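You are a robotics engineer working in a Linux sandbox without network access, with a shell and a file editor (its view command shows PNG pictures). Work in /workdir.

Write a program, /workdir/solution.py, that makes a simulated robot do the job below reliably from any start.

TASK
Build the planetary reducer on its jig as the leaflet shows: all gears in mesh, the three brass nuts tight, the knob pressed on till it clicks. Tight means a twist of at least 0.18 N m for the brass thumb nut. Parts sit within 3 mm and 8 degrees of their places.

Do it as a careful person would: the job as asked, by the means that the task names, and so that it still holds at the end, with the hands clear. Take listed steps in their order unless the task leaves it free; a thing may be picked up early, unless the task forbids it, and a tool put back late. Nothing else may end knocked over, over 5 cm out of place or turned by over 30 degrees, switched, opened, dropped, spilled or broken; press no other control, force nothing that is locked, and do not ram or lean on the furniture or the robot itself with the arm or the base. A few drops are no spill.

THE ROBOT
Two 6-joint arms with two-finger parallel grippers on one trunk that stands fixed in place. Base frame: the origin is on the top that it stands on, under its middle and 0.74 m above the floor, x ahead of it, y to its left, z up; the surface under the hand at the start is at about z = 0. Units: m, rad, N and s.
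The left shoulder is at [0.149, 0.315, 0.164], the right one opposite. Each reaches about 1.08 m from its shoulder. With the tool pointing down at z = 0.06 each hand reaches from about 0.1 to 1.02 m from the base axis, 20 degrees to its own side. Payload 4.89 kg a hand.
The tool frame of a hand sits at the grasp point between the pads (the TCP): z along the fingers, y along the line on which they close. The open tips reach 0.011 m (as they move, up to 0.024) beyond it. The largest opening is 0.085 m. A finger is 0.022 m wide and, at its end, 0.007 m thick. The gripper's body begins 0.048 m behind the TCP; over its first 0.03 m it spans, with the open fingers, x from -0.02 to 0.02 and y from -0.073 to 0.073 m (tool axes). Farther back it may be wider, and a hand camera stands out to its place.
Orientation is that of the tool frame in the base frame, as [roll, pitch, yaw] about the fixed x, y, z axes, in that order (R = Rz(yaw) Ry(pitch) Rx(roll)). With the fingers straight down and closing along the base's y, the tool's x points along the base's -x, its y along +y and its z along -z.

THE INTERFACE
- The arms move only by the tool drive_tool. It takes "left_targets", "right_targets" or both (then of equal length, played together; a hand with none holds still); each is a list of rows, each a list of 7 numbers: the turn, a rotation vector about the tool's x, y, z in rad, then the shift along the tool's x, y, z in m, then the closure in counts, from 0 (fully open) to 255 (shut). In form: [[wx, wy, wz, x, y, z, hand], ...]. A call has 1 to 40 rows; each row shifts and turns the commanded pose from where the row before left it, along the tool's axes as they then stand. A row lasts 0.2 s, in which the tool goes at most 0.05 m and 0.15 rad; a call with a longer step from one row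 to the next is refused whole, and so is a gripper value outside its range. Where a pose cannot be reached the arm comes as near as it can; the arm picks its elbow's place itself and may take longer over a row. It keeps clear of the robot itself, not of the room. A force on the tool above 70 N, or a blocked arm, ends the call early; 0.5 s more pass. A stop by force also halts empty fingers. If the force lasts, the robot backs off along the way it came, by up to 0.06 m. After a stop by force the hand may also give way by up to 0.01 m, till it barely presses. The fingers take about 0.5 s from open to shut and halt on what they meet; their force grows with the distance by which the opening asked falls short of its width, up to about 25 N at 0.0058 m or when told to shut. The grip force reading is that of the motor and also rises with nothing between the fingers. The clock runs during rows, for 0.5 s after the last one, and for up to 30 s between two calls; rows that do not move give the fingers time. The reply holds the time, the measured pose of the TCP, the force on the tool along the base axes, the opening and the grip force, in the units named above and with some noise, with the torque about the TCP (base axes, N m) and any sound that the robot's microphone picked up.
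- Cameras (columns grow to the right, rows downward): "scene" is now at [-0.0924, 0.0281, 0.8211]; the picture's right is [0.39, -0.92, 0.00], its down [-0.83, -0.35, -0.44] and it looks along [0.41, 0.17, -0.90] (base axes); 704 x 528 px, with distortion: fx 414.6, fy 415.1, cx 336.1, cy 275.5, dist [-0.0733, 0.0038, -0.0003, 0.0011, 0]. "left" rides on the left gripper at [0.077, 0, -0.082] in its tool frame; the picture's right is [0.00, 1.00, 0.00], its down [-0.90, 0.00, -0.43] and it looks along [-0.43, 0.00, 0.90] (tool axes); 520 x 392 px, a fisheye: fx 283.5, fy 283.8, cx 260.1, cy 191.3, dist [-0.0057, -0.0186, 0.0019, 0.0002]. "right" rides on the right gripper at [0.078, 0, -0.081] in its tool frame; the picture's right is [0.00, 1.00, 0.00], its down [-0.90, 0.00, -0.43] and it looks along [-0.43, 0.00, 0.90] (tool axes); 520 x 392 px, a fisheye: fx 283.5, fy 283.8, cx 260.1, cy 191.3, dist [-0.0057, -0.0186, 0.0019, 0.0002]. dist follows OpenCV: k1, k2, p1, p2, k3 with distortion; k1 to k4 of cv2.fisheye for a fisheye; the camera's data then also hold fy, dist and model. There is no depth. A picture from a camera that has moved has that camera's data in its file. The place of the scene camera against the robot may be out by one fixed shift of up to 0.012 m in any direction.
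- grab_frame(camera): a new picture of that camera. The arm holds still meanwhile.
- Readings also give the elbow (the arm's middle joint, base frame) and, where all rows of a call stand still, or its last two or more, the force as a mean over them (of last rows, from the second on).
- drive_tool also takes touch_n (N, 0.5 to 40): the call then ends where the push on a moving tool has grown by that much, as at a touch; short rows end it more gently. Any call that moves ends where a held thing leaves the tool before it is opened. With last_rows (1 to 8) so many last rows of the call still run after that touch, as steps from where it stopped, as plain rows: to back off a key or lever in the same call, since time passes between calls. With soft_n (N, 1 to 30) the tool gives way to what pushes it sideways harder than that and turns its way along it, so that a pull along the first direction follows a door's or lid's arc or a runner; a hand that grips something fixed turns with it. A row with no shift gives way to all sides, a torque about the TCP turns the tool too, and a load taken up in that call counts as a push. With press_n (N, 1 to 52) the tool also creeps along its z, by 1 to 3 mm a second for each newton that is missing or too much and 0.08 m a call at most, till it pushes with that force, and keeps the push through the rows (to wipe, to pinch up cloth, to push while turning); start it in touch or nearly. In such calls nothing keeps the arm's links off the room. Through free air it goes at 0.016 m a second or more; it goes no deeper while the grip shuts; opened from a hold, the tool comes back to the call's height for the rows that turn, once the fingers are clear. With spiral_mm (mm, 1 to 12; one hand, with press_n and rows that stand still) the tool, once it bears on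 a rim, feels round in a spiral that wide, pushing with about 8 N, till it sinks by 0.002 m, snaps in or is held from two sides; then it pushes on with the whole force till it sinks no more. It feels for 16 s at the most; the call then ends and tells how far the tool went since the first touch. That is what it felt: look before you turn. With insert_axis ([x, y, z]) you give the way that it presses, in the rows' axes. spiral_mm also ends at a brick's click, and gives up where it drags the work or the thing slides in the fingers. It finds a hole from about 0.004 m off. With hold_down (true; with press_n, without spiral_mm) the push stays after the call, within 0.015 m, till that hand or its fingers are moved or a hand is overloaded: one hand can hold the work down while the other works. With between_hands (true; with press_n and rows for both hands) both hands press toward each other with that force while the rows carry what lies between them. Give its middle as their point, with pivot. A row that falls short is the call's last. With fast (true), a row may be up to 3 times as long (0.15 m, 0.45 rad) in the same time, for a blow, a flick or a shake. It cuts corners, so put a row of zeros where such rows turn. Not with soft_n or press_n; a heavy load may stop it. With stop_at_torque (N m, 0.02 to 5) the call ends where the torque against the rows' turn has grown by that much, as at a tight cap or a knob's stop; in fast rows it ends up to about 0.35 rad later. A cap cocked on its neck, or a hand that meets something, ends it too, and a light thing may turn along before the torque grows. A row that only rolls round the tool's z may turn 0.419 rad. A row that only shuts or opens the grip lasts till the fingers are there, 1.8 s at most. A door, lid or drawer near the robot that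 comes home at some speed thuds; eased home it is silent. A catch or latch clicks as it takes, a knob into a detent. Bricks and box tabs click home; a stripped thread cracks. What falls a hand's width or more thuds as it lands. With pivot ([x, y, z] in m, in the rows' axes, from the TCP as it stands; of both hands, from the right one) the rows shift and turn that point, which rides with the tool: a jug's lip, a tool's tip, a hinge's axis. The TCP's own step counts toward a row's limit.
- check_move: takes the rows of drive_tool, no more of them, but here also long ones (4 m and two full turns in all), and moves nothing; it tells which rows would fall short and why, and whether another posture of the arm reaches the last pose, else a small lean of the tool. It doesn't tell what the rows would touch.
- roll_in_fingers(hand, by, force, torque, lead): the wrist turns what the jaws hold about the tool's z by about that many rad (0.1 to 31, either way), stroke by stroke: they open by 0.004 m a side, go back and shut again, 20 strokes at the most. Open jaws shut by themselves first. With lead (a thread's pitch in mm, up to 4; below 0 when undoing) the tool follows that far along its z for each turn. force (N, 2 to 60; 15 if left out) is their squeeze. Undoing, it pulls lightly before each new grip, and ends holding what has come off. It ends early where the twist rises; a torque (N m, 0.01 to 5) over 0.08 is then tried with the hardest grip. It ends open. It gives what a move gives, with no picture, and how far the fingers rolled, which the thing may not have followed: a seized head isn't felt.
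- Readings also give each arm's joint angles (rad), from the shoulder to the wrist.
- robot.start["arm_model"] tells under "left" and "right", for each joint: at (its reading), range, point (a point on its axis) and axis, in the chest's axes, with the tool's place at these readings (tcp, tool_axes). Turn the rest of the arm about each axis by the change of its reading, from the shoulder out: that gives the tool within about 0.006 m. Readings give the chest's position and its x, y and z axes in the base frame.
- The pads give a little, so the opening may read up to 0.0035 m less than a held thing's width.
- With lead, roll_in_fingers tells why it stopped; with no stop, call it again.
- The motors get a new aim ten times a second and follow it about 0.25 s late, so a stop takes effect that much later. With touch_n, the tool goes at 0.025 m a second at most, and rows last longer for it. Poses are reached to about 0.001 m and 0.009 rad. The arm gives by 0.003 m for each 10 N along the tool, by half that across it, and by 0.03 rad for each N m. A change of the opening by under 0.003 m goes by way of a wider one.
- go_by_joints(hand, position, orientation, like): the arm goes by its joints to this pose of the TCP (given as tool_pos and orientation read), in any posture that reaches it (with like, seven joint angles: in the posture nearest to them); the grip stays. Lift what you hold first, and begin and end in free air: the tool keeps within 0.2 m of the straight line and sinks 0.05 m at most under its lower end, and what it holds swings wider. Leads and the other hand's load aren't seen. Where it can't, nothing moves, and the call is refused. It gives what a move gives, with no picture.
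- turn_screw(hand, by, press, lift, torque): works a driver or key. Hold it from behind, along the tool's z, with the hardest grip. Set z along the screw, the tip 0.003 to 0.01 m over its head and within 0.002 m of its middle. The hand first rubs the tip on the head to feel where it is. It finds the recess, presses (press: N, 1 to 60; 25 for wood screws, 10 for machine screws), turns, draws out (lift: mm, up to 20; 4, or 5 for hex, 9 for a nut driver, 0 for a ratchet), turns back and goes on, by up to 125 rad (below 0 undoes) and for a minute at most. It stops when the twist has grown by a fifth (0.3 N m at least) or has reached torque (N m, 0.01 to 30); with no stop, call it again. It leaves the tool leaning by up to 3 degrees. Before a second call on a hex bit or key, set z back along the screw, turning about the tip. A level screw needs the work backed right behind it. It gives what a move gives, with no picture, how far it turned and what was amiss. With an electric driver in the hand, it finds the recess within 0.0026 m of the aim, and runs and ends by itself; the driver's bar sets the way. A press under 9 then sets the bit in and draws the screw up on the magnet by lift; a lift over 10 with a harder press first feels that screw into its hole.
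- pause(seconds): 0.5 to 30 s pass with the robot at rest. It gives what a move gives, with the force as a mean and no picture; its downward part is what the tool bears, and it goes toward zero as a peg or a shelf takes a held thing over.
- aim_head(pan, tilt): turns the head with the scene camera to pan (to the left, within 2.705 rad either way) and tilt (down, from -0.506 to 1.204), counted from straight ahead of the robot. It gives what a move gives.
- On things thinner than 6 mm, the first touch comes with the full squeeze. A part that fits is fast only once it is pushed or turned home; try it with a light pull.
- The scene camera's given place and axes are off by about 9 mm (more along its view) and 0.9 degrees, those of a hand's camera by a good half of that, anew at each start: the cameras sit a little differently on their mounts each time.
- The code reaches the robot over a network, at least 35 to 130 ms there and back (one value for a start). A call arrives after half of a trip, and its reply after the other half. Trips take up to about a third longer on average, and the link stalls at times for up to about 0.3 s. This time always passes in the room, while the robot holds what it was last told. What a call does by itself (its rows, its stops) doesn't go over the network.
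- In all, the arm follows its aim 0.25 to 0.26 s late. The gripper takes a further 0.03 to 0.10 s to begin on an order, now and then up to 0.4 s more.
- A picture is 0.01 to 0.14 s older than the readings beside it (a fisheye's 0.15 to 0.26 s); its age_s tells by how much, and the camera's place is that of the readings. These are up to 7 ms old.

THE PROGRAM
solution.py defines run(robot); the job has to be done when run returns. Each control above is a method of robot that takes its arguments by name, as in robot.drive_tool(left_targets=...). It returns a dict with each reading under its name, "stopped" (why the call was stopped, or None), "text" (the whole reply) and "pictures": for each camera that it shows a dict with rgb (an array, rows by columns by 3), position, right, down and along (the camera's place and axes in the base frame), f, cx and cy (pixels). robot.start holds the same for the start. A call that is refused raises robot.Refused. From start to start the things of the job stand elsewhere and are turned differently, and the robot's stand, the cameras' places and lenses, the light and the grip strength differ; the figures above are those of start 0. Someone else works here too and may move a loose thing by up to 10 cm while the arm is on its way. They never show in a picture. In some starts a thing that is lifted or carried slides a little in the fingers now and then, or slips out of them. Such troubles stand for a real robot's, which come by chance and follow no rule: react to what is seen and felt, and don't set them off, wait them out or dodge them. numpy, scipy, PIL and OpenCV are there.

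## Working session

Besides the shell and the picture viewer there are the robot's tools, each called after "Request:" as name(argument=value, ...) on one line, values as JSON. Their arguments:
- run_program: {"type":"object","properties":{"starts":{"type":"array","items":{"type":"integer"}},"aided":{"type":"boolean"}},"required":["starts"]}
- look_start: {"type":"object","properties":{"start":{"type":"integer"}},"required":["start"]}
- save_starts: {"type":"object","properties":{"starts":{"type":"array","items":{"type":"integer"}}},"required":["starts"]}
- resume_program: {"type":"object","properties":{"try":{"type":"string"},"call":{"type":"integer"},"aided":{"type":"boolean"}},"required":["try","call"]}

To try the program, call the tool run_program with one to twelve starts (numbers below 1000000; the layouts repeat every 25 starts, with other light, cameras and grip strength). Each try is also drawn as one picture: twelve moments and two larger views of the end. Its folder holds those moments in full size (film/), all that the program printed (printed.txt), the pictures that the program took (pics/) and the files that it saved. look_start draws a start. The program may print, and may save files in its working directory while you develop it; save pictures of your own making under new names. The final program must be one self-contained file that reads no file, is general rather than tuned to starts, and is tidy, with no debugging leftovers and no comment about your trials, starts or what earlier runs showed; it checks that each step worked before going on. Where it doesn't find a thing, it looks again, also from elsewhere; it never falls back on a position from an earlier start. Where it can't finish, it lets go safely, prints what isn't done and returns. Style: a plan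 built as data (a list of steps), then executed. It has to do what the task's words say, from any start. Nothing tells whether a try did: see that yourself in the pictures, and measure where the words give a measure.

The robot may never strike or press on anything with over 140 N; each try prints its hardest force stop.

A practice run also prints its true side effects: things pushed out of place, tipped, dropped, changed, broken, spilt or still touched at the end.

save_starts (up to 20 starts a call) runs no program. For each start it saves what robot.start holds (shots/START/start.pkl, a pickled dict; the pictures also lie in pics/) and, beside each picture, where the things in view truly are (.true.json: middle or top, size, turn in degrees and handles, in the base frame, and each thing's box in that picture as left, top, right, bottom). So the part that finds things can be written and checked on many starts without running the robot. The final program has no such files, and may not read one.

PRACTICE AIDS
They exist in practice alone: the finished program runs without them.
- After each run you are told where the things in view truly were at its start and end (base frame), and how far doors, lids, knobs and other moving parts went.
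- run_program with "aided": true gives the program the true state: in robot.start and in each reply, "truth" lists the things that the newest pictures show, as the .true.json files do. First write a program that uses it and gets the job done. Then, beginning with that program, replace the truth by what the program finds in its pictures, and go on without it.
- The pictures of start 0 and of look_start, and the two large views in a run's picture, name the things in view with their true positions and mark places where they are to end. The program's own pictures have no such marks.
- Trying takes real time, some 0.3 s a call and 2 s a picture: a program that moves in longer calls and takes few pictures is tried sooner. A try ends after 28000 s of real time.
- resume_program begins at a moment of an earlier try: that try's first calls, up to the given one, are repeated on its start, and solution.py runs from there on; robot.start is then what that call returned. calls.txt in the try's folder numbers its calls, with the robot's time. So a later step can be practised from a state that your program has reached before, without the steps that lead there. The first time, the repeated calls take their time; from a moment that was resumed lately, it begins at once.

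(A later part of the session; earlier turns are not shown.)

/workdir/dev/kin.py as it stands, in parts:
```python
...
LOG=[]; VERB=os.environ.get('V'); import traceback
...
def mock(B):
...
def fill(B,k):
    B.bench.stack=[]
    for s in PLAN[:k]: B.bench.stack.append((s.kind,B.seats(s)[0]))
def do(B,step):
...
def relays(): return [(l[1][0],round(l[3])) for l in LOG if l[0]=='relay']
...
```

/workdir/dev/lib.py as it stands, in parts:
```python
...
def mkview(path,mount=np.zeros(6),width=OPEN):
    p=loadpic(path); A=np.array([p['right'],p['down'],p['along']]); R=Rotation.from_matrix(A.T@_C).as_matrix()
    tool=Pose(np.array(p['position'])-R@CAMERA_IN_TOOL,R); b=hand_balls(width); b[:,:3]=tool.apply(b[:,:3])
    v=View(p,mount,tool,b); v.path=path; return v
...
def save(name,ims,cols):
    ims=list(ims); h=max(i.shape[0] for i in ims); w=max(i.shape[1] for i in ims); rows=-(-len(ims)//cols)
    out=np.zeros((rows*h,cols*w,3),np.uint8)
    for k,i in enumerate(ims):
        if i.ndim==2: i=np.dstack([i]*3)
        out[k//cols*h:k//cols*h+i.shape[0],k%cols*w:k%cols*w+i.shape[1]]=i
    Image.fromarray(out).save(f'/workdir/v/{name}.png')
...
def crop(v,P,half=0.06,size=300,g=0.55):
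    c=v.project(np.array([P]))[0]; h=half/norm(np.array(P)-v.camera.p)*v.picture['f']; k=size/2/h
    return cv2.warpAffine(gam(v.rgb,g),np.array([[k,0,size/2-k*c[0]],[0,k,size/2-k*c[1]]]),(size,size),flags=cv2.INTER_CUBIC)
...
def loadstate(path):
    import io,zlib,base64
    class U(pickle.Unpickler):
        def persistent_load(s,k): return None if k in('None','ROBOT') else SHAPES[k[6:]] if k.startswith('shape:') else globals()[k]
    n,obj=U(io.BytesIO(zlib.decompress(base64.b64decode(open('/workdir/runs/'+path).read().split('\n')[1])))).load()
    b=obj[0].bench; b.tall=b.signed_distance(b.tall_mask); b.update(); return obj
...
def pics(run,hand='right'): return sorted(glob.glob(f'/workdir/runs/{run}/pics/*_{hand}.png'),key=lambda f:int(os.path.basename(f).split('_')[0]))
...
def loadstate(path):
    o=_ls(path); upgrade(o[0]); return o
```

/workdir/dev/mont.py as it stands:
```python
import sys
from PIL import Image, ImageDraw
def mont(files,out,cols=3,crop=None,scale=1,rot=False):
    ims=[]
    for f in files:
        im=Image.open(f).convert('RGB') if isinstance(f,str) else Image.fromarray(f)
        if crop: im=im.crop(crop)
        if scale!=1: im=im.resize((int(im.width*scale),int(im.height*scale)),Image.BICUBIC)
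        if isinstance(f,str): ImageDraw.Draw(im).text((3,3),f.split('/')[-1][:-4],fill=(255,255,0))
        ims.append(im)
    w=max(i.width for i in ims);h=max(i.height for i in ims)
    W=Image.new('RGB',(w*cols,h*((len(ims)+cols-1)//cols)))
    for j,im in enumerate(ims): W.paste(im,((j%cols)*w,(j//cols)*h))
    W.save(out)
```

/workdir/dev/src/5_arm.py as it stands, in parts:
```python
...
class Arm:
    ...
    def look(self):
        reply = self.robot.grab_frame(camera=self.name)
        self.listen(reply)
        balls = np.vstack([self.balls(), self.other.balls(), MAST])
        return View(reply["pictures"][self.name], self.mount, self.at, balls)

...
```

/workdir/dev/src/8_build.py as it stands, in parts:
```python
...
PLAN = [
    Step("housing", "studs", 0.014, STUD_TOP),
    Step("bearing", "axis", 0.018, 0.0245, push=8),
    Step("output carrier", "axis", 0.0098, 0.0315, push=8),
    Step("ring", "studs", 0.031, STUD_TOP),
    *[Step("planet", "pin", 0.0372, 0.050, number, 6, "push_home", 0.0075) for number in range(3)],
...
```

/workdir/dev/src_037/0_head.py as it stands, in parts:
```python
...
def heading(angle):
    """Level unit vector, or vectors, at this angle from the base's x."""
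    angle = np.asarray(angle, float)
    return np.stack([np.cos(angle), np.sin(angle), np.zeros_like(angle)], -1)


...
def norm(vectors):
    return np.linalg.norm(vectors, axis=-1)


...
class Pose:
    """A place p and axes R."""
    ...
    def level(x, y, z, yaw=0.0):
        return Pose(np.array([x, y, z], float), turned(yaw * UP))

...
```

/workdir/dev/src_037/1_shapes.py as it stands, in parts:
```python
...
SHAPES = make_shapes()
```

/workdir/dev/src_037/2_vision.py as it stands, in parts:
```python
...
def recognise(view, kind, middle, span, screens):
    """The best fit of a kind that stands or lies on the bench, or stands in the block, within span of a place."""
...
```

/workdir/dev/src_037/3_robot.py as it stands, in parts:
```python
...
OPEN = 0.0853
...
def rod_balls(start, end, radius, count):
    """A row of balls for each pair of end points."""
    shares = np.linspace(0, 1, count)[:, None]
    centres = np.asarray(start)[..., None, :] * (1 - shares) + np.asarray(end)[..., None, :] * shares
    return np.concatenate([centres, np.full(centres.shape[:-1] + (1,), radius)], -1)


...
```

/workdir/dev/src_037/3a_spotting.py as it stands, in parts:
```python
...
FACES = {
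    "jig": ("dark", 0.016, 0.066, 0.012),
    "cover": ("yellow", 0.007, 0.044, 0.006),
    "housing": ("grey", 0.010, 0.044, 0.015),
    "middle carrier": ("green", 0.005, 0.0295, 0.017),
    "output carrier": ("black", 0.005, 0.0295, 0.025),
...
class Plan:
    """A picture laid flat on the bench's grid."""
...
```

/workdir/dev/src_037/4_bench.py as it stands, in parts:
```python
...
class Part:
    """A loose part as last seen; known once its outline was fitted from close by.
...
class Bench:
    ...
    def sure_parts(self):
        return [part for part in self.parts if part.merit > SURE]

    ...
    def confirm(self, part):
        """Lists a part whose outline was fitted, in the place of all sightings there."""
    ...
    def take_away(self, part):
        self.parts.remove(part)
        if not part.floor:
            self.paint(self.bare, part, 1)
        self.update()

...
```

View /workdir/v/a.png

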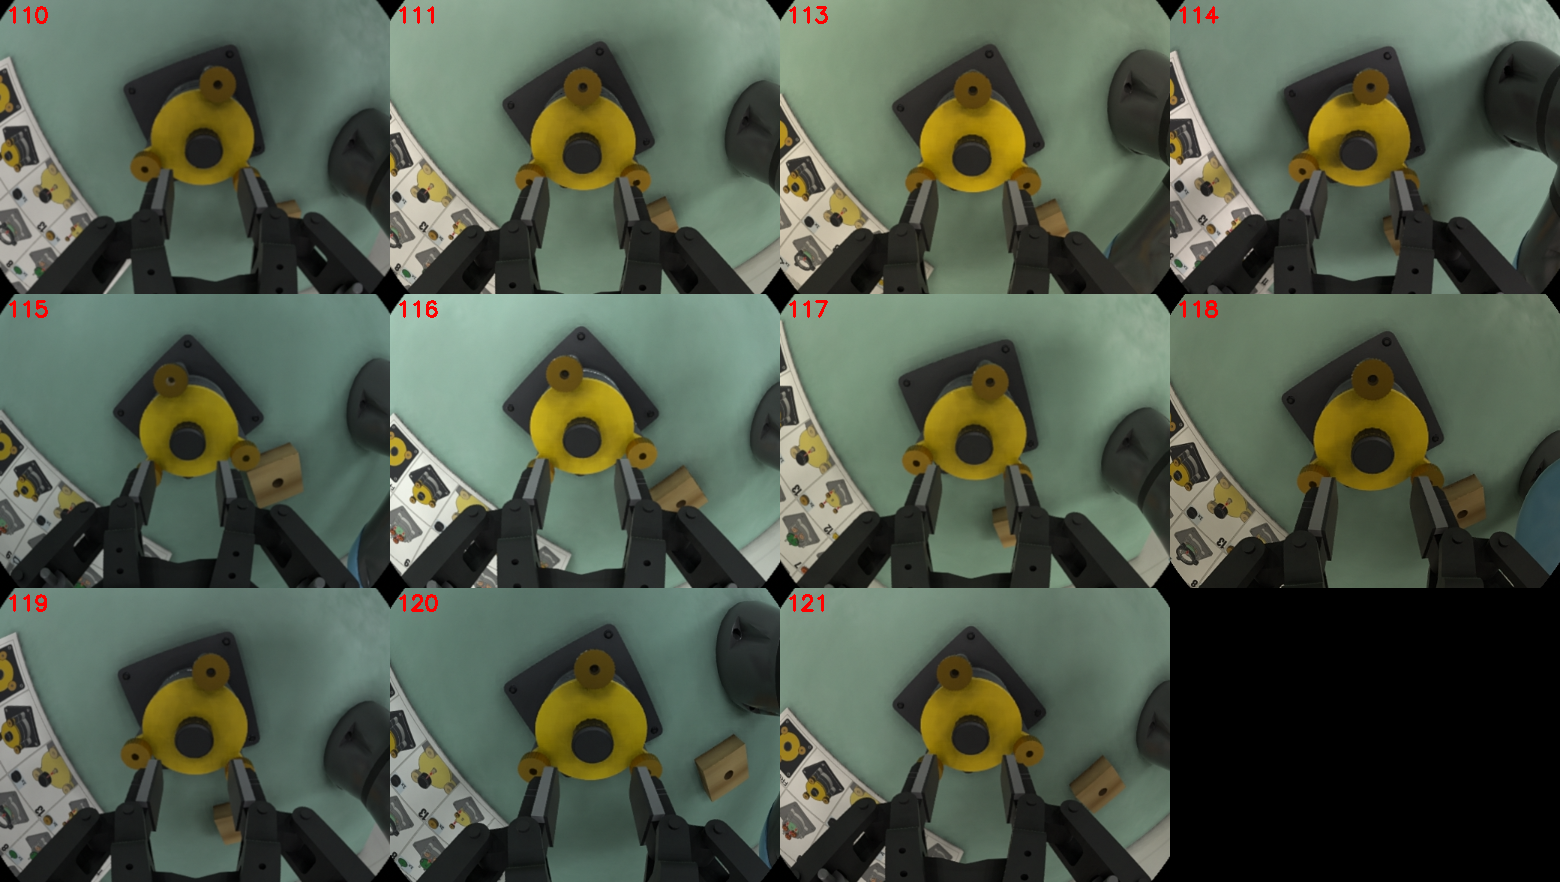

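View /workdir/v/b.png

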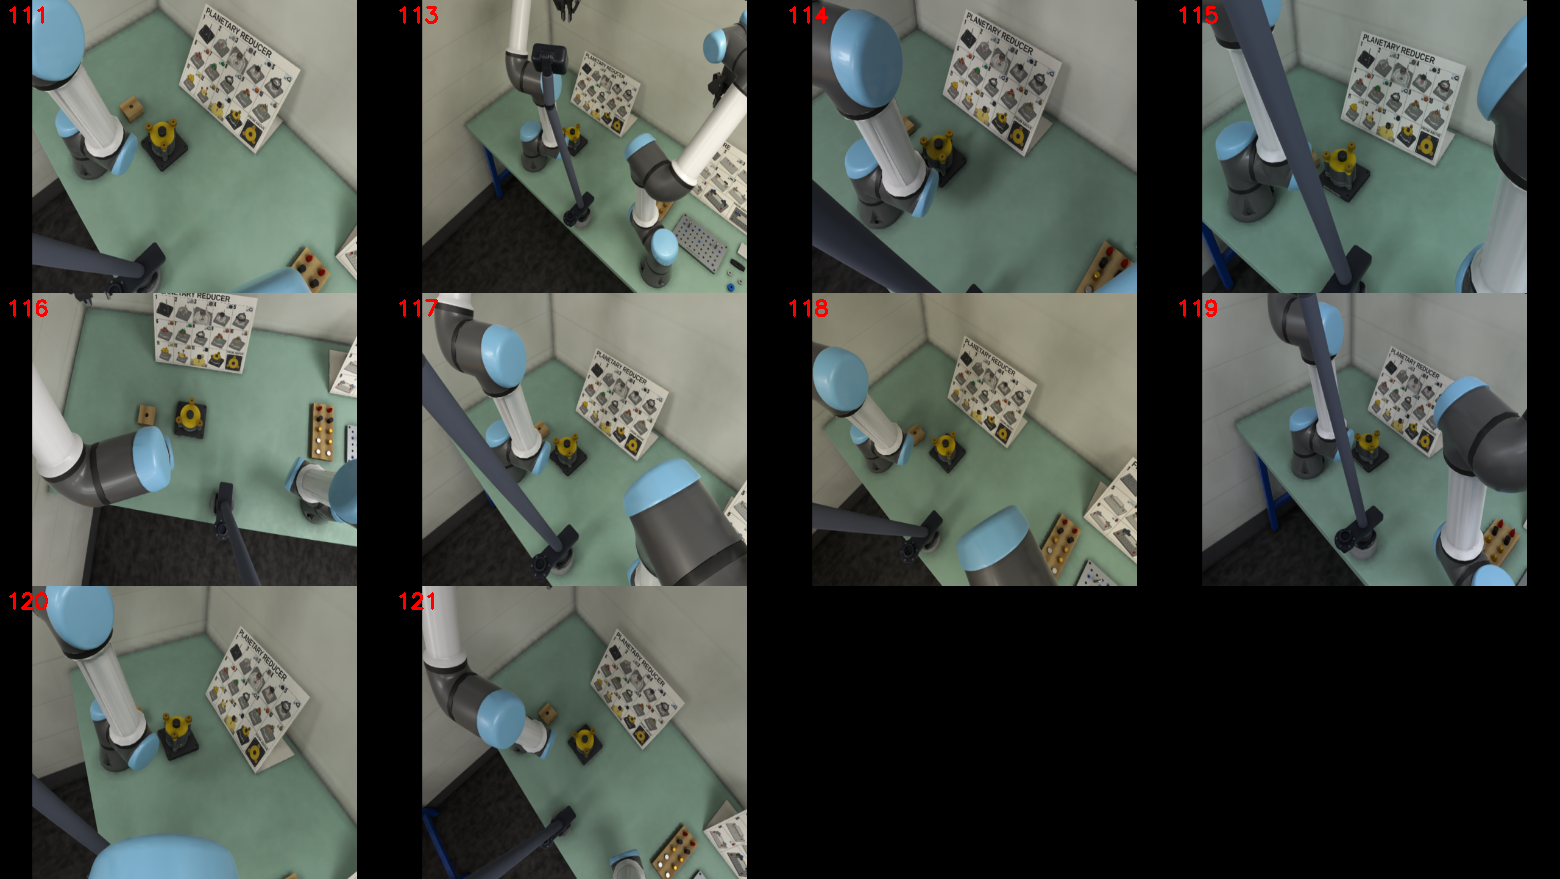

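View /workdir/v/c.png

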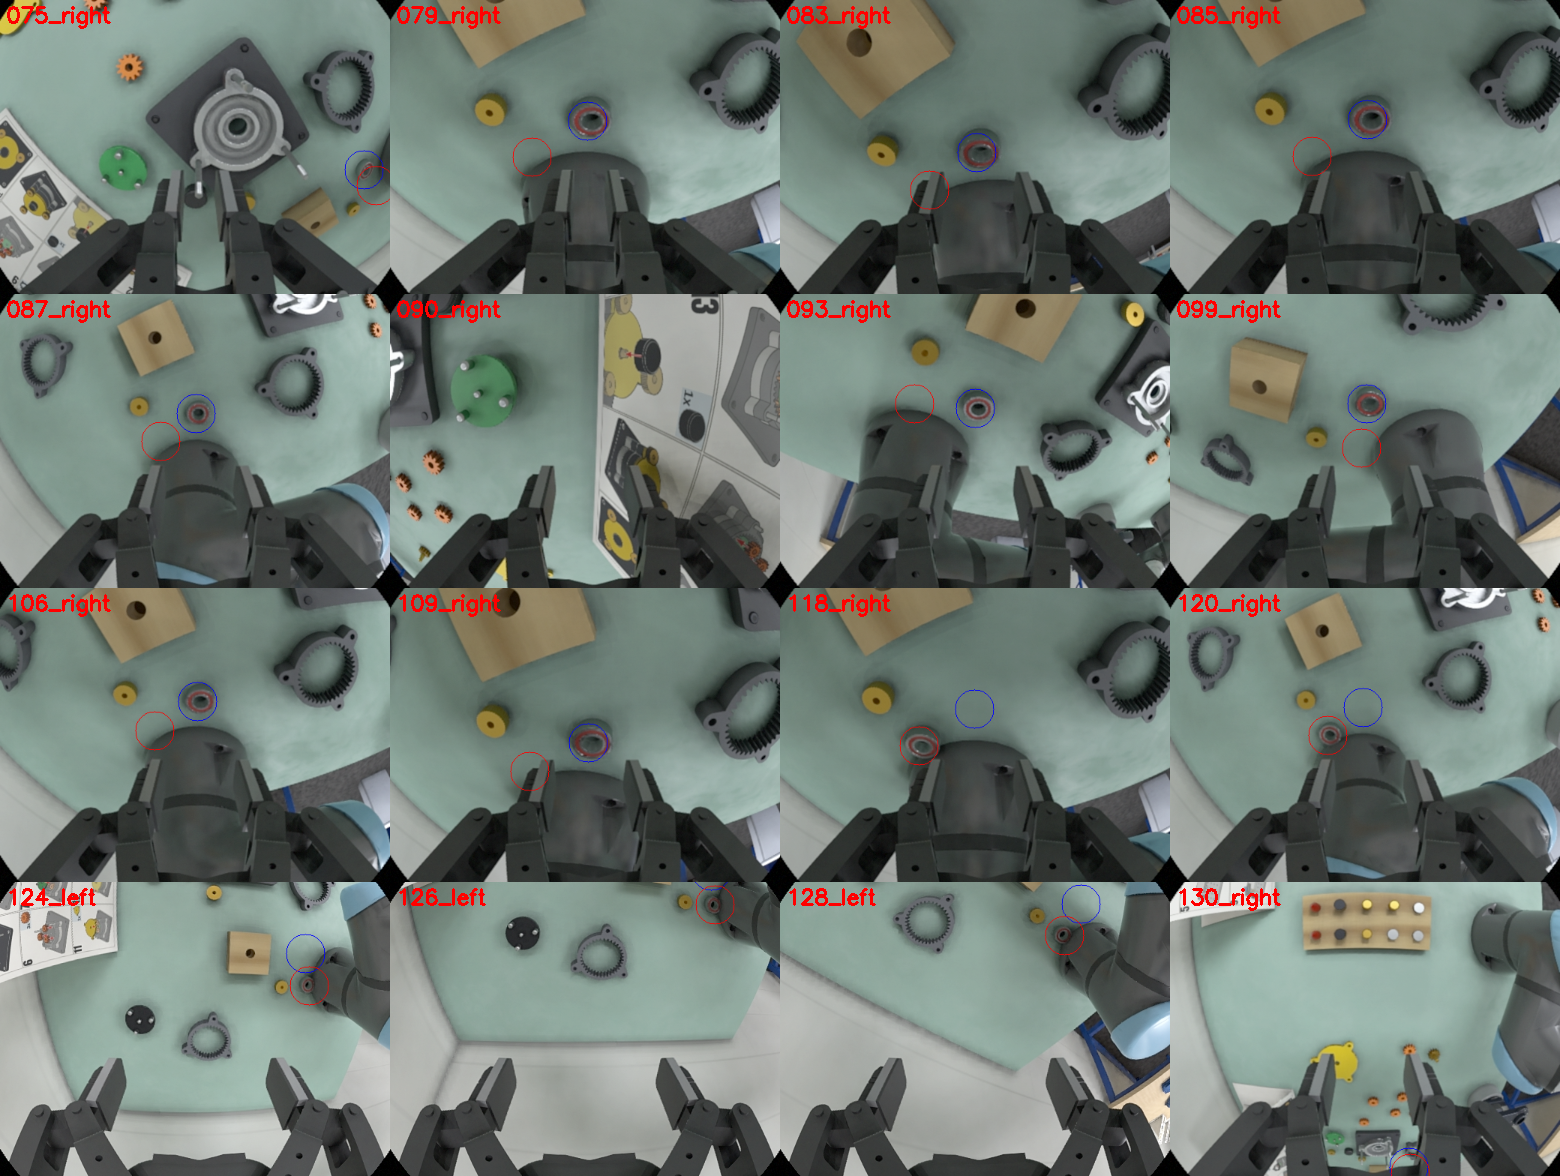

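```bash
cd /workdir; cat dev/src/3a_spotting.py; cat dev/src/4_bench.py
```

```text
# ---------------------------------------------------------------- spotting parts by colour

# Bounds on the logarithms of red / green, blue / green and green, each against the bench's.
COLOURS = {
    "bench": ((-0.11, 0.085), (-0.11, 0.09), (-1.1, 0.9)),
    "dark": ((0.06, 0.27), (-0.05, 0.25), (-4.0, -0.3)),
    "black": ((0.03, 0.3), (-0.15, 0.3), (-4.0, -0.55)),
    "grey": ((0.09, 0.3), (-0.03, 0.2), (-0.9, 0.9)),
    "reddish": ((0.17, 1.5), (-0.15, 0.25), (-2.5, 0.9)),
    "orange": ((0.5, 1.5), (-1.2, -0.05), (-2.0, 0.6)),
    "brass": ((0.15, 0.52), (-1.5, -0.3), (-2.0, 0.9)),
    "wood": ((0.22, 0.5), (-0.5, -0.08), (-1.6, 0.5)),
    "yellow": ((0.15, 0.45), (-4.0, -0.6), (-0.6, 0.9)),
    "green": ((-2.0, -0.2), (-1.5, -0.08), (-1.5, 0.6)),
}
# Colour, inner and outer radius and height of the face that a kind turns up; large kinds first.
# A sun gear passes for a nut and a toppled carrier for a knob until they are seen from close by.
FACES = {
    "jig": ("dark", 0.016, 0.066, 0.012),
    "cover": ("yellow", 0.007, 0.044, 0.006),
    "housing": ("grey", 0.010, 0.044, 0.015),
    "middle carrier": ("green", 0.005, 0.0295, 0.017),
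    "output carrier": ("black", 0.005, 0.0295, 0.025),
    "ring": ("dark", 0.035, 0.044, 0.017),
    "planet": ("orange", 0.005, 0.0125, 0.010),
    "bearing": ("reddish", 0.008, 0.015, 0.011),
    "nut": ("brass", 0.004, 0.013, 0.012),
    "knob": ("black", 0.0, 0.015, 0.015),
}
ALIKE = {"nut": ["sun"], "knob": ["output carrier"]}
SURE = 0.76
CELL = 0.002
CORNER = np.array([-0.12, -0.6])
GRID = np.stack(np.meshgrid(np.arange(-0.12, 0.9, CELL), np.arange(-0.6, 1.1, CELL), [MAT],
                            indexing="ij"), -1)[:, :, 0]


def face_of(kind):
    return FACES["nut" if kind == "sun" else kind]


def against_bench(view):
    """The picture's colours as COLOURS counts them; the commonest greenish one is the bench's."""
    red, green, blue = np.log(cv2.GaussianBlur(view.rgb, (0, 0), 0.8) + 4).transpose(2, 0, 1)
    colours = np.dstack([red - green, blue - green, green])
    some = colours[::2, ::2].reshape(-1, 3)
    some = some[(some[:, 0] + some[:, 1] < -0.18) & (np.abs(some[:, :2] + 0.17).max(1) < 0.27) & (some[:, 2] > 3.6)]
    if len(some) < 100:
        raise Trouble("the picture shows no bench")
    counts, reds, blues = np.histogram2d(some[:, 0], some[:, 1], bins=36)
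    i, j = np.unravel_index(cv2.GaussianBlur(counts, (0, 0), 1).argmax(), counts.shape)
    return colours - np.median(some[norm(some[:, :2] - [reds[i], blues[j]]) < 0.06], axis=0)


def has_colour(colours, name):
    return cv2.inRange(colours, *zip(*COLOURS[name])) > 0


class Plan:
    """A picture laid flat on the bench's grid."""

    def __init__(self, view):
        self.eye = view.camera.p
        reach = 1.2 * self.eye[2]
        first, last = (np.maximum((self.eye[:2] + side - CORNER) / CELL, 0).astype(int) for side in (-reach, reach))
        self.window = np.s_[first[0]:last[0], first[1]:last[1]]
        self.points = GRID[self.window]
        self.colours = view.sample(against_bench(view), view.project(self.points))
        coarse = view.shows(self.points[1::3, 1::3], 0.02)
        self.seen = cv2.resize(coarse.astype(np.uint8), self.points.shape[1::-1]) > 0
        self.seen &= norm(self.points[..., :2] - self.eye[:2]) < reach
        self.bare = self.seen & has_colour(self.colours, "bench")

    def at_height(self, z):
        """Where the lines of sight to the cells pass this height."""
        return self.points + (self.eye - self.points) * z / self.eye[2]

    def outline(self, centre, radius, height, bottom=0.0):
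        """The cells that an upright cylinder hides."""
        mask = np.zeros(self.seen.shape, np.uint8)
        for z in np.linspace(bottom, height, 4):
            scale = self.eye[2] / (self.eye[2] - z)
            cell = (self.eye + scale * (centre - self.eye) - self.points[0, 0]) / CELL
            cv2.circle(mask, (int(16 * cell[1]), int(16 * cell[0])), int(16 * scale * radius / CELL), 1, -1, shift=4)
        return mask > 0

    def share(self, mask, inner, outer):
        """The mask's share of a ring round each cell."""
        steps = np.arange(-int(outer / CELL), int(outer / CELL) + 1) * CELL
        radii = np.hypot(steps, steps[:, None])
        ring = ((radii >= inner) & (radii <= outer)).astype(np.float32)
        return cv2.filter2D(mask.astype(np.float32), -1, ring / ring.sum(), borderType=cv2.BORDER_CONSTANT)

    def squareness(self, place):
        """How a dark square plate at this place is turned, within a quarter turn."""
        dark = cv2.GaussianBlur(has_colour(self.colours, "dark").astype(np.float32), (0, 0), 2)
        along_x, along_y = np.gradient(dark)
        slopes = (along_x + 1j * along_y)[self.outline(place, 0.09, JIG_TOP) & self.seen]
        return np.angle(np.sum(slopes ** 4)) / 4

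    def place_of(self, point, height):
        """Where a thing stands whose face at this height hides this point of the bench."""
        return (point + (self.eye - point) * height / self.eye[2]) * [1, 1, 0]

    def spot(self, kind):
        """Yields the place and merit of what has this kind's face and bare bench, or the block, around it."""
        colour, inner, outer, height = FACES[kind]
        scale = self.eye[2] / (self.eye[2] - height)
        coloured = has_colour(self.colours, colour) & self.seen
        wood = has_colour(self.colours, "wood") & (kind == "output carrier")
        face = self.share(coloured, inner * scale, outer * scale - 0.001)
        match = face - 0.6 * self.share(coloured, outer * scale + 0.001, outer * scale + 0.008)
        if kind == "ring":
            match -= 0.6 * self.share(~self.bare, 0, inner * scale - 0.008)
        while match.max() > 0.42:
            cell = np.unravel_index(match.argmax(), match.shape)
            place = self.place_of(self.points[cell], height)
            match[self.outline(place, 1.7 * outer, height, height)] = 0
            body = self.outline(place, SHAPES[kind].radius + 0.002, height)
            rim = self.outline(place, SHAPES[kind].radius + 0.012, height) & ~body
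            if self.seen[rim].mean() > 0.5:
                rim &= self.seen
                clear = 0.2 + 0.8 * (self.bare | wood)[rim].mean() - 1.2 * coloured[rim].mean()
                merit, raised = min(face[cell] + 0.1, 1) * clear, IN_BLOCK * (wood[rim].mean() > 0.3)
                if merit > SURE:
                    self.seen &= ~self.outline(place, outer + 0.002, height)
                    yield self.place_of(self.points[cell], height + raised) + raised * UP, float(merit)

    def patches(self, kind, cells=None):
        """Yields the place and merit of each patch of its colour, or of these cells, that might be this kind."""
        colour, inner, outer, height = face_of(kind)
        coloured = (has_colour(self.colours, colour) if cells is None else cells) & self.seen
        coloured = cv2.morphologyEx(coloured.astype(np.uint8), cv2.MORPH_OPEN, np.ones((3, 3)))
        _, labels, sizes, middles = cv2.connectedComponentsWithStats(coloured)
        fill = sizes[:, cv2.CC_STAT_AREA] * CELL ** 2 / (np.pi * (outer ** 2 - inner ** 2))
        ground = self.bare | has_colour(self.colours, "wood") & (kind == "output carrier")
        for label in np.flatnonzero((fill > 0.3) & (fill < 2.6)):
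            near, far = (cv2.dilate((labels == label).astype(np.uint8), np.ones((n, n))) for n in (5, 11))
            around = ground[far > near].mean()
            if around > 0.4:
                column, row = np.round(middles[label]).astype(int)
                yield self.place_of(self.points[row, column], height), float(SURE * around * min(fill[label] * 2, 1))


# ---------------------------------------------------------------- the bench

@dataclass(eq=False)
class Part:
    """A loose part as last seen; known once its outline was fitted from close by.

    A stray is anything that has turned up on the bare bench and is only taken for this kind.
    An awkward part is one for which neither hand found a hold.
    """
    kind: str
    pose: Pose
    merit: float = 1.0
    known: bool = False
    stray: bool = False
    awkward: bool = False

    @property
    def middle(self):
        return self.pose.apply(SHAPES[self.kind].height / 2 * UP)

    @property
    def face(self):
        return face_of(self.kind)

    @property
    def in_block(self):
        return self.kind == "output carrier" and self.pose.tilt < 0.1 and abs(self.pose.p[2] - IN_BLOCK) < 0.003

    @property
    def stands(self):
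        """Whether it is upright, on the bench itself or in the block."""
        return self.pose.tilt < 0.1 and self.pose.p[2] < 0.004 or self.in_block

    @property
    def floor(self):
        """The level that it rests on: the block's top or the bench."""
        lowest = self.pose.p[2] + SHAPES[self.kind].underside(self.pose.R)
        return BLOCK_TOP * (self.in_block or abs(lowest - BLOCK_TOP) < 0.003)

    @property
    def may_be(self):
        return [self.kind] if self.known else [self.kind, *ALIKE.get(self.kind, ())]

    def columns(self):
        """Upright cylinders (x, y, radius, top) that hold it."""
        shape = SHAPES[self.kind]
        if self.floor:
            return [(*self.middle[:2], max(BLOCK_RADIUS, shape.radius), BLOCK_TOP + shape.height)]
        if not self.stands:
            rims = self.pose.apply(shape.rims[:, :3])
            rims = rims[np.argsort(-rims[:, 2])]
            cells, highest = np.unique(np.round(rims[:, :2] / 0.014) @ [1, 1j], return_index=True)
            return [(0.014 * cell.real, 0.014 * cell.imag, 0.01, top) for cell, top in zip(cells, rims[highest, 2])]
        if shape.radius < STUD_RADIUS or not self.known:
            return [(*self.pose.p[:2], shape.radius, shape.height)]
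        ears = self.pose.apply(STUD_RADIUS * heading(THIRDS))
        return [(*self.pose.p[:2], 0.044, shape.height)] + [(*ear[:2], 0.009, shape.height) for ear in ears]


class Bench:
    """What is known of the bench: where it is bare, its walls, the jig and the loose parts.

    stack lists the (kind, pose) of what is built; sought is the kind that anything new on the bench is taken for.
    """
    LOW_THING, TALL_THING, LEAFLET_SLOPE, OWN_ROOM = 0.05, 0.26, 1.7, 0.33

    def __init__(self, walls, feet):
        self.walls, self.feet = walls, feet
        self.jig, self.mapped = None, False
        self.stack, self.sought = [], None
        self.forget()

    @property
    def stack_top(self):
        return max([JIG_TOP] + [pose.p[2] + SHAPES[kind].height for kind, pose in self.stack])

    def built(self):
        """The (shape, pose) of the jig and of the stack's upper parts."""
        return [(SHAPES["jig"], self.jig)] + [(SHAPES[kind], pose) for kind, pose in self.stack[-6:]]

    def forget(self):
        self.bare = np.zeros(GRID.shape[:2], bool)
        self.parts = []
        self.update()

    def sure_parts(self):
        return [part for part in self.parts if part.merit > SURE]

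    def jig_gap(self, points):
        """Level distance from the jig's plate; below 0 over it."""
        beyond = np.abs(self.jig.inverse().apply(points)[..., :2] - JIG_MIDDLE) - JIG_HALF
        return norm(np.maximum(beyond, 0)) + np.minimum(beyond.max(-1), 0)

    def foot_gap(self, place):
        """Level distance from the nearest of the robot's feet."""
        return (norm(place[..., None, :2] - self.feet[:, :2]) - self.feet[:, 3]).min(-1)

    def take_in(self, view):
        """Adds what a picture from above shows and drops the parts that it shows to be gone."""
        if view.camera.p[2] < STUD_TOP + 0.025:
            return
        plan = Plan(view)
        if self.jig is not None:
            plan.seen &= ~plan.outline(self.jig.p, 0.064, self.stack_top)
            for z in (0, JIG_TOP):
                plan.seen &= self.jig_gap(plan.at_height(z)) > 0.002
        bare = cv2.erode(plan.bare.astype(np.uint8), np.ones((2, 2))) > 0
        self.bare[plan.window] |= bare & (self.tall[plan.window] > 0) if self.mapped else bare
        for part in list(self.parts):
            colour, _, outer, height = part.face
            height += part.pose.p[2] * part.stands
            cells = plan.outline(part.middle, outer, height, height)
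            there = ~plan.bare if part.stray or not part.stands else has_colour(plan.colours, colour)
            whole = cells.sum() > 0.8 * np.pi * (outer / CELL) ** 2
            if whole and plan.seen[cells].mean() > 0.8 and there[cells].mean() < 0.2:
                self.parts.remove(part)
        for finder in (plan.spot, plan.patches):
            for kind in list(FACES)[self.jig is not None:]:
                for place, merit in finder(kind):
                    self.note(Part(kind, Pose.level(*place), merit))
        if self.sought:
            self.note_strays(plan)
        self.update()

    def note_strays(self, plan):
        """Lists what hides bench that was bare, unless a known thing accounts for it."""
        fresh = self.bare[plan.window] & ~plan.bare
        for z in (0.01, 0.02, 0.035):
            fresh &= self.low[self.cells(plan.at_height(z))] > 0.002
        for part in self.sure_parts():
            fresh &= ~plan.outline(part.middle, SHAPES[part.kind].radius + 0.003, SHAPES[part.kind].height)
        for place, merit in plan.patches(self.sought, fresh):
            self.parts = [part for part in self.parts if not part.stray or norm(part.pose.p - place) > 0.02]
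            if self.foot_gap(place) > 0.01:
                self.parts.append(Part(self.sought, Pose.level(*place), merit, stray=True))

    def note(self, new):
        """Lists a sighting, unless a likelier or larger part stands in its place."""
        def rank(part):
            return part.merit > SURE, part.face[2], part.merit

        if self.foot_gap(new.middle) < 0.015:
            return
        rivals = [part for part in self.parts
                  if norm((part.middle - new.middle)[:2]) < 0.9 * max(part.face[2], new.face[2]) + 0.008]
        if new.merit <= SURE:
            rivals = [part for part in rivals if part.merit > SURE or part.kind == new.kind]
        if not any(rank(part) > rank(new) or part.known for part in rivals):
            self.parts = [part for part in self.parts if part not in rivals] + [new]

    def confirm(self, part):
        """Lists a part whose outline was fitted, in the place of all sightings there."""
        def stays(other):
            under = other.merit > SURE and other.kind != part.kind and not part.stands and part.face[2] > 0.03
            return under or norm((other.middle - part.middle)[:2]) > max(0.02, 0.8 * part.face[2])

        self.parts = [*filter(stays, self.parts), part]
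        self.update()

    def cells(self, points):
        cells = np.clip(np.round((points[..., :2] - CORNER) / CELL).astype(int), 0, np.array(self.bare.shape) - 1)
        return cells[..., 0], cells[..., 1]

    def tall_gap(self, points):
        return self.tall[self.cells(points)]

    def signed_distance(self, taken):
        inside, outside = (cv2.distanceTransform(m.astype(np.uint8), cv2.DIST_L2, 5) for m in (taken, ~taken))
        return np.clip((outside - inside) * CELL, -1, 1)

    def paint(self, cells, part, value):
        """Sets the cells under and just round a part, and round the block if it rests on that."""
        shape = SHAPES[part.kind]
        radius = max(shape.radius + 0.004 + 0.2 * shape.height, BLOCK_RADIUS + 0.012 if part.floor else 0)
        row, column = np.round((part.middle[:2] - CORNER) / CELL).astype(int).tolist()
        cv2.circle(cells.view(np.uint8), (column, row), int(radius / CELL), value, -1)

    def take_away(self, part):
        self.parts.remove(part)
        if not part.floor:
            self.paint(self.bare, part, 1)
        self.update()

    def update(self):
        """Whatever is neither bare bench nor a known thing counts as an obstacle.

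        Once the bench is mapped the walls and the tall things stay, for a low view can see under them.
        """
        unknown = cv2.morphologyEx((~self.bare).astype(np.uint8), cv2.MORPH_CLOSE, np.ones((3, 3)))
        for part in self.sure_parts():
            self.paint(unknown, part, 0)
        if self.jig is not None:
            unknown[self.jig_gap(GRID) < 0.008] = 0
        self.unknown = cv2.morphologyEx(unknown, cv2.MORPH_OPEN, np.ones((5, 5))) > 0
        self.low = self.signed_distance(self.unknown)
        if self.mapped:
            return
        for axis in (0, 1):
            wide = np.flatnonzero(self.bare.sum(1 - axis) * CELL > 0.08)
            if len(wide):
                self.walls[axis] = max(self.walls[axis], CORNER[axis] + wide[-1] * CELL - 0.02)
        broad = cv2.morphologyEx(unknown, cv2.MORPH_CLOSE, np.ones((9, 9)))
        broad = cv2.morphologyEx(broad, cv2.MORPH_OPEN, np.ones((55, 55)))
        broad[GRID[..., 0] < self.OWN_ROOM] = 0
        self.tall = self.signed_distance(broad > 0)

    def gaps(self, balls, ignore=None):
        """Each ball's gap to the nearest thing.  Broad obstacles may lean back like the leaflet.

        ignore is a part, or the jig for what is stacked on it.
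        """
        centres, z = balls[..., :3], balls[..., 2]
        low, tall = self.low[self.cells(centres)], self.tall_gap(centres)
        gaps = [(self.walls - centres[..., :2]).min(-1), np.maximum(low, z - self.LOW_THING),
                np.maximum((z + self.LEAFLET_SLOPE * tall) / np.hypot(1, self.LEAFLET_SLOPE), z - self.TALL_THING)]
        columns = [column for part in self.sure_parts() if part is not ignore for column in part.columns()]
        if self.jig is not None:
            gaps.append(np.maximum(self.jig_gap(centres), z - JIG_TOP))
            columns += [(*stud[:2], 0.003, STUD_TOP) for stud in self.jig.apply(STUD_RADIUS * heading(THIRDS))]
            if isinstance(ignore, Part) and self.jig_gap(ignore.middle) < 0.03:
                near = z < self.stack_top + 0.05
                for shape, pose in self.built()[1:]:
                    gaps.append(np.ones(z.shape))
                    gaps[-1][near] = shape.gaps(pose.inverse().apply(centres[near]))
            elif ignore is not self.jig:
                columns.append((*self.jig.p[:2], 0.065, self.stack_top))
        for x, y, radius, top in columns:
            aside, above = np.hypot(centres[..., 0] - x, centres[..., 1] - y) - radius, z - top
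            gaps.append(np.where((aside > 0) & (above > 0), np.hypot(aside, above), np.maximum(aside, above)))
        return np.min(gaps, axis=0) - balls[..., 3]
```

```bash
cd /workdir; ls runs/027_start12 runs/028_start12 | grep state | tr '\n' ' '; cat > dev/e35.py <<'E'
from kin import *
np.set_printoptions(precision=3,suppress=True,linewidth=200)
for n in ('118_right','120_right','124_left','126_left','128_left'):
    v=mkview(f'/workdir/runs/038_start112/pics/{n}.png',width=0.042 if 'right' in n else OPEN)
    v.balls=np.vstack([v.balls,rod_balls([0.06,0.42,0.004],[0.06,0.42,0.014],0.076,1),rod_balls([0.06,0.42,0.054],[0.06,0.42,0.164],0.062,4)])
    plan=Plan(v); out=[]
    for finder in (plan.spot,plan.patches):
        for kind in list(FACES)[1:]:
            for place,merit in finder(kind):
                d=norm(place[:2]-[0.06,0.42])
                if d<0.115: out.append((finder.__name__,kind,place[:2].round(3).tolist(),round(d,3),round(merit,2)))
    print(n,out,'fit',[round(float(recognise(v,'bearing',np.array([0.15,0.435,0]),0.015,[]).support),2)])
E
dev/py e35.py; cat > dev/e36.py <<'E'
from kin import *
s=sys.argv[1]
for k in eval(sys.argv[2]):
  for az in (-1.0,0.165,0.9):
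    B=loadstate(s)[0]; step=PLAN[k]; r=min(SHAPES[step.kind].radius,0.05); p=B.left.chain.base+(0.075+r)*heading(az)
    for q in B.bench.parts: q.__dict__.setdefault('awkward',False)
    [B.bench.take_away(q) for q in B.bench.sure_parts() if step.kind in q.may_be or norm(q.pose.p-p)<r+SHAPES[q.kind].radius+0.01]; B.bench.parts=B.bench.sure_parts()
    B.bench.confirm(Part(step.kind,Pose.level(*p[:2],0,0.3),known=True))
    mock(B); fill(B,k); LOG.clear(); t=time.time(); ok,tr=do(B,step)
    print('OK ' if ok else 'BAD',step.kind,az,p[:2].round(3),relays(),tr[-1:],'own %.3f'%B.minown,[l for l in LOG if l[0]=='eased out'],'%.0fs'%(time.time()-t),flush=True)
E
(timeout 280 dev/py e36.py 035_start16/state_0.b64 "(1,4,12)" > /tmp/a1 2>&1 & timeout 280 dev/py e36.py 035_start16/state_0.b64 "(14,17,7)" > /tmp/a2 2>&1 & wait); cat /tmp/a1 /tmp/a2
```

```text
state_0.b64 state_1.b64 state_2.b64 state_3.b64 state_4.b64 state_5.b64 state_6.b64 state_7.b64 state_8.b64 state_0.b64 118_right [('spot', 'bearing', [0.151, 0.43], np.float64(0.092), 0.77), ('patches', 'output carrier', [0.138, 0.38], np.float64(0.087), 0.39), ('patches', 'ring', [0.13, 0.385], np.float64(0.078), 0.37)] fit [0.83]
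120_right [('spot', 'bearing', [0.15, 0.432], np.float64(0.091), 0.78), ('patches', 'output carrier', [0.121, 0.389], np.float64(0.069), 0.34), ('patches', 'ring', [0.117, 0.392], np.float64(0.063), 0.34)] fit [0.84]
124_left [('patches', 'output carrier', [0.13, 0.408], np.float64(0.071), 0.34), ('patches', 'ring', [0.124, 0.407], np.float64(0.065), 0.34), ('patches', 'bearing', [0.155, 0.431], np.float64(0.095), 0.41)] fit [0.81]
126_left [('patches', 'bearing', [0.153, 0.435], np.float64(0.094), 0.36)] fit [0.78]
128_left [('patches', 'output carrier', [0.128, 0.427], np.float64(0.068), 0.32), ('patches', 'ring', [0.123, 0.427], np.float64(0.063), 0.32), ('patches', 'bearing', [0.154, 0.436], np.float64(0.095), 0.37)] fit [0.73]
BAD bearing -1.0 [0.109 0.343] [] ['neither hand can take the bearing'] own 0.021 [] 45s
BAD bearing 0.165 [0.15  0.435] [] ['neither hand can take the bearing'] own 0.020 [] 28s
BAD bearing 0.9 [0.117 0.491] [] ['neither hand can take the bearing'] own 0.019 [] 22s
BAD planet -1.0 [0.108 0.346] [] ['neither hand can take the planet'] own 0.019 [] 36s
BAD planet 0.165 [0.147 0.435] [] ['neither hand can take the planet'] own 0.019 [] 18s
BAD planet 0.9 [0.115 0.489] [] ['neither hand can take the planet'] own 0.016 [] 17s
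BAD sun -1.0 [0.108 0.346] [] ['neither hand can take the sun'] own 0.018 [] 33s
BAD sun 0.165 [0.147 0.435] [] ['neither hand can take the sun'] own 0.019 [] 16s
BAD sun 0.9 [0.115 0.489] [] ['neither hand can take the sun'] own 0.017 [] 13s
BAD nut -1.0 [0.107 0.346] [] ['neither hand can take the nut'] own 0.018 [] 16s
BAD nut 0.165 [0.147 0.434] [] ['neither hand can take the nut'] own 0.019 [] 14s
BAD nut 0.9 [0.115 0.489] [] ['neither hand can take the nut'] own 0.016 [] 12s
BAD knob -1.0 [0.108 0.345] [] ['neither hand can take the knob'] own 0.019 [] 27s
BAD knob 0.165 [0.148 0.435] [] ['neither hand can take the knob'] own 0.019 [] 16s
BAD knob 0.9 [0.116 0.49 ] [] ['neither hand can take the knob'] own 0.018 [] 13s
OK  middle carrier -1.0 [0.116 0.332] [('r', 14)] [] own -0.016 [] 12s
OK  middle carrier 0.165 [0.163 0.437] [('r', 14)] [] own -0.015 [] 9s
OK  middle carrier 0.9 [0.125 0.502] [('l', 46)] [] own -0.016 [] 16s
```

```bash
cd /workdir; cat > dev/e37.py <<'E'
from lib import *
def lab(im,t): im=np.ascontiguousarray(im); cv2.putText(im,t,(6,22),0,0.7,(255,0,0),2); return im
fs=pics('038_start110'); T=[float(l.split()[1]) for l in open('/workdir/runs/038_start110/calls.txt') if 'grab_frame' in l]
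allp=sorted([f for f in glob.glob('/workdir/runs/038_start110/pics/*.png') if not os.path.basename(f).startswith('000')],key=lambda f:int(os.path.basename(f).split('_')[0]))
ims=[]
for f,t in zip(allp,T):
    if 560<t<860:
        v=mkview(f); P=np.array([0.293,0.28,0.045])
        if norm((v.tool.p-P)[:2])<0.08: ims.append(lab(crop(v,P,0.06,260,0.7),'%.0f'%t))
print(len(ims)); save('a',ims[:24],6)
E
dev/py e37.py
```

```text
23
```

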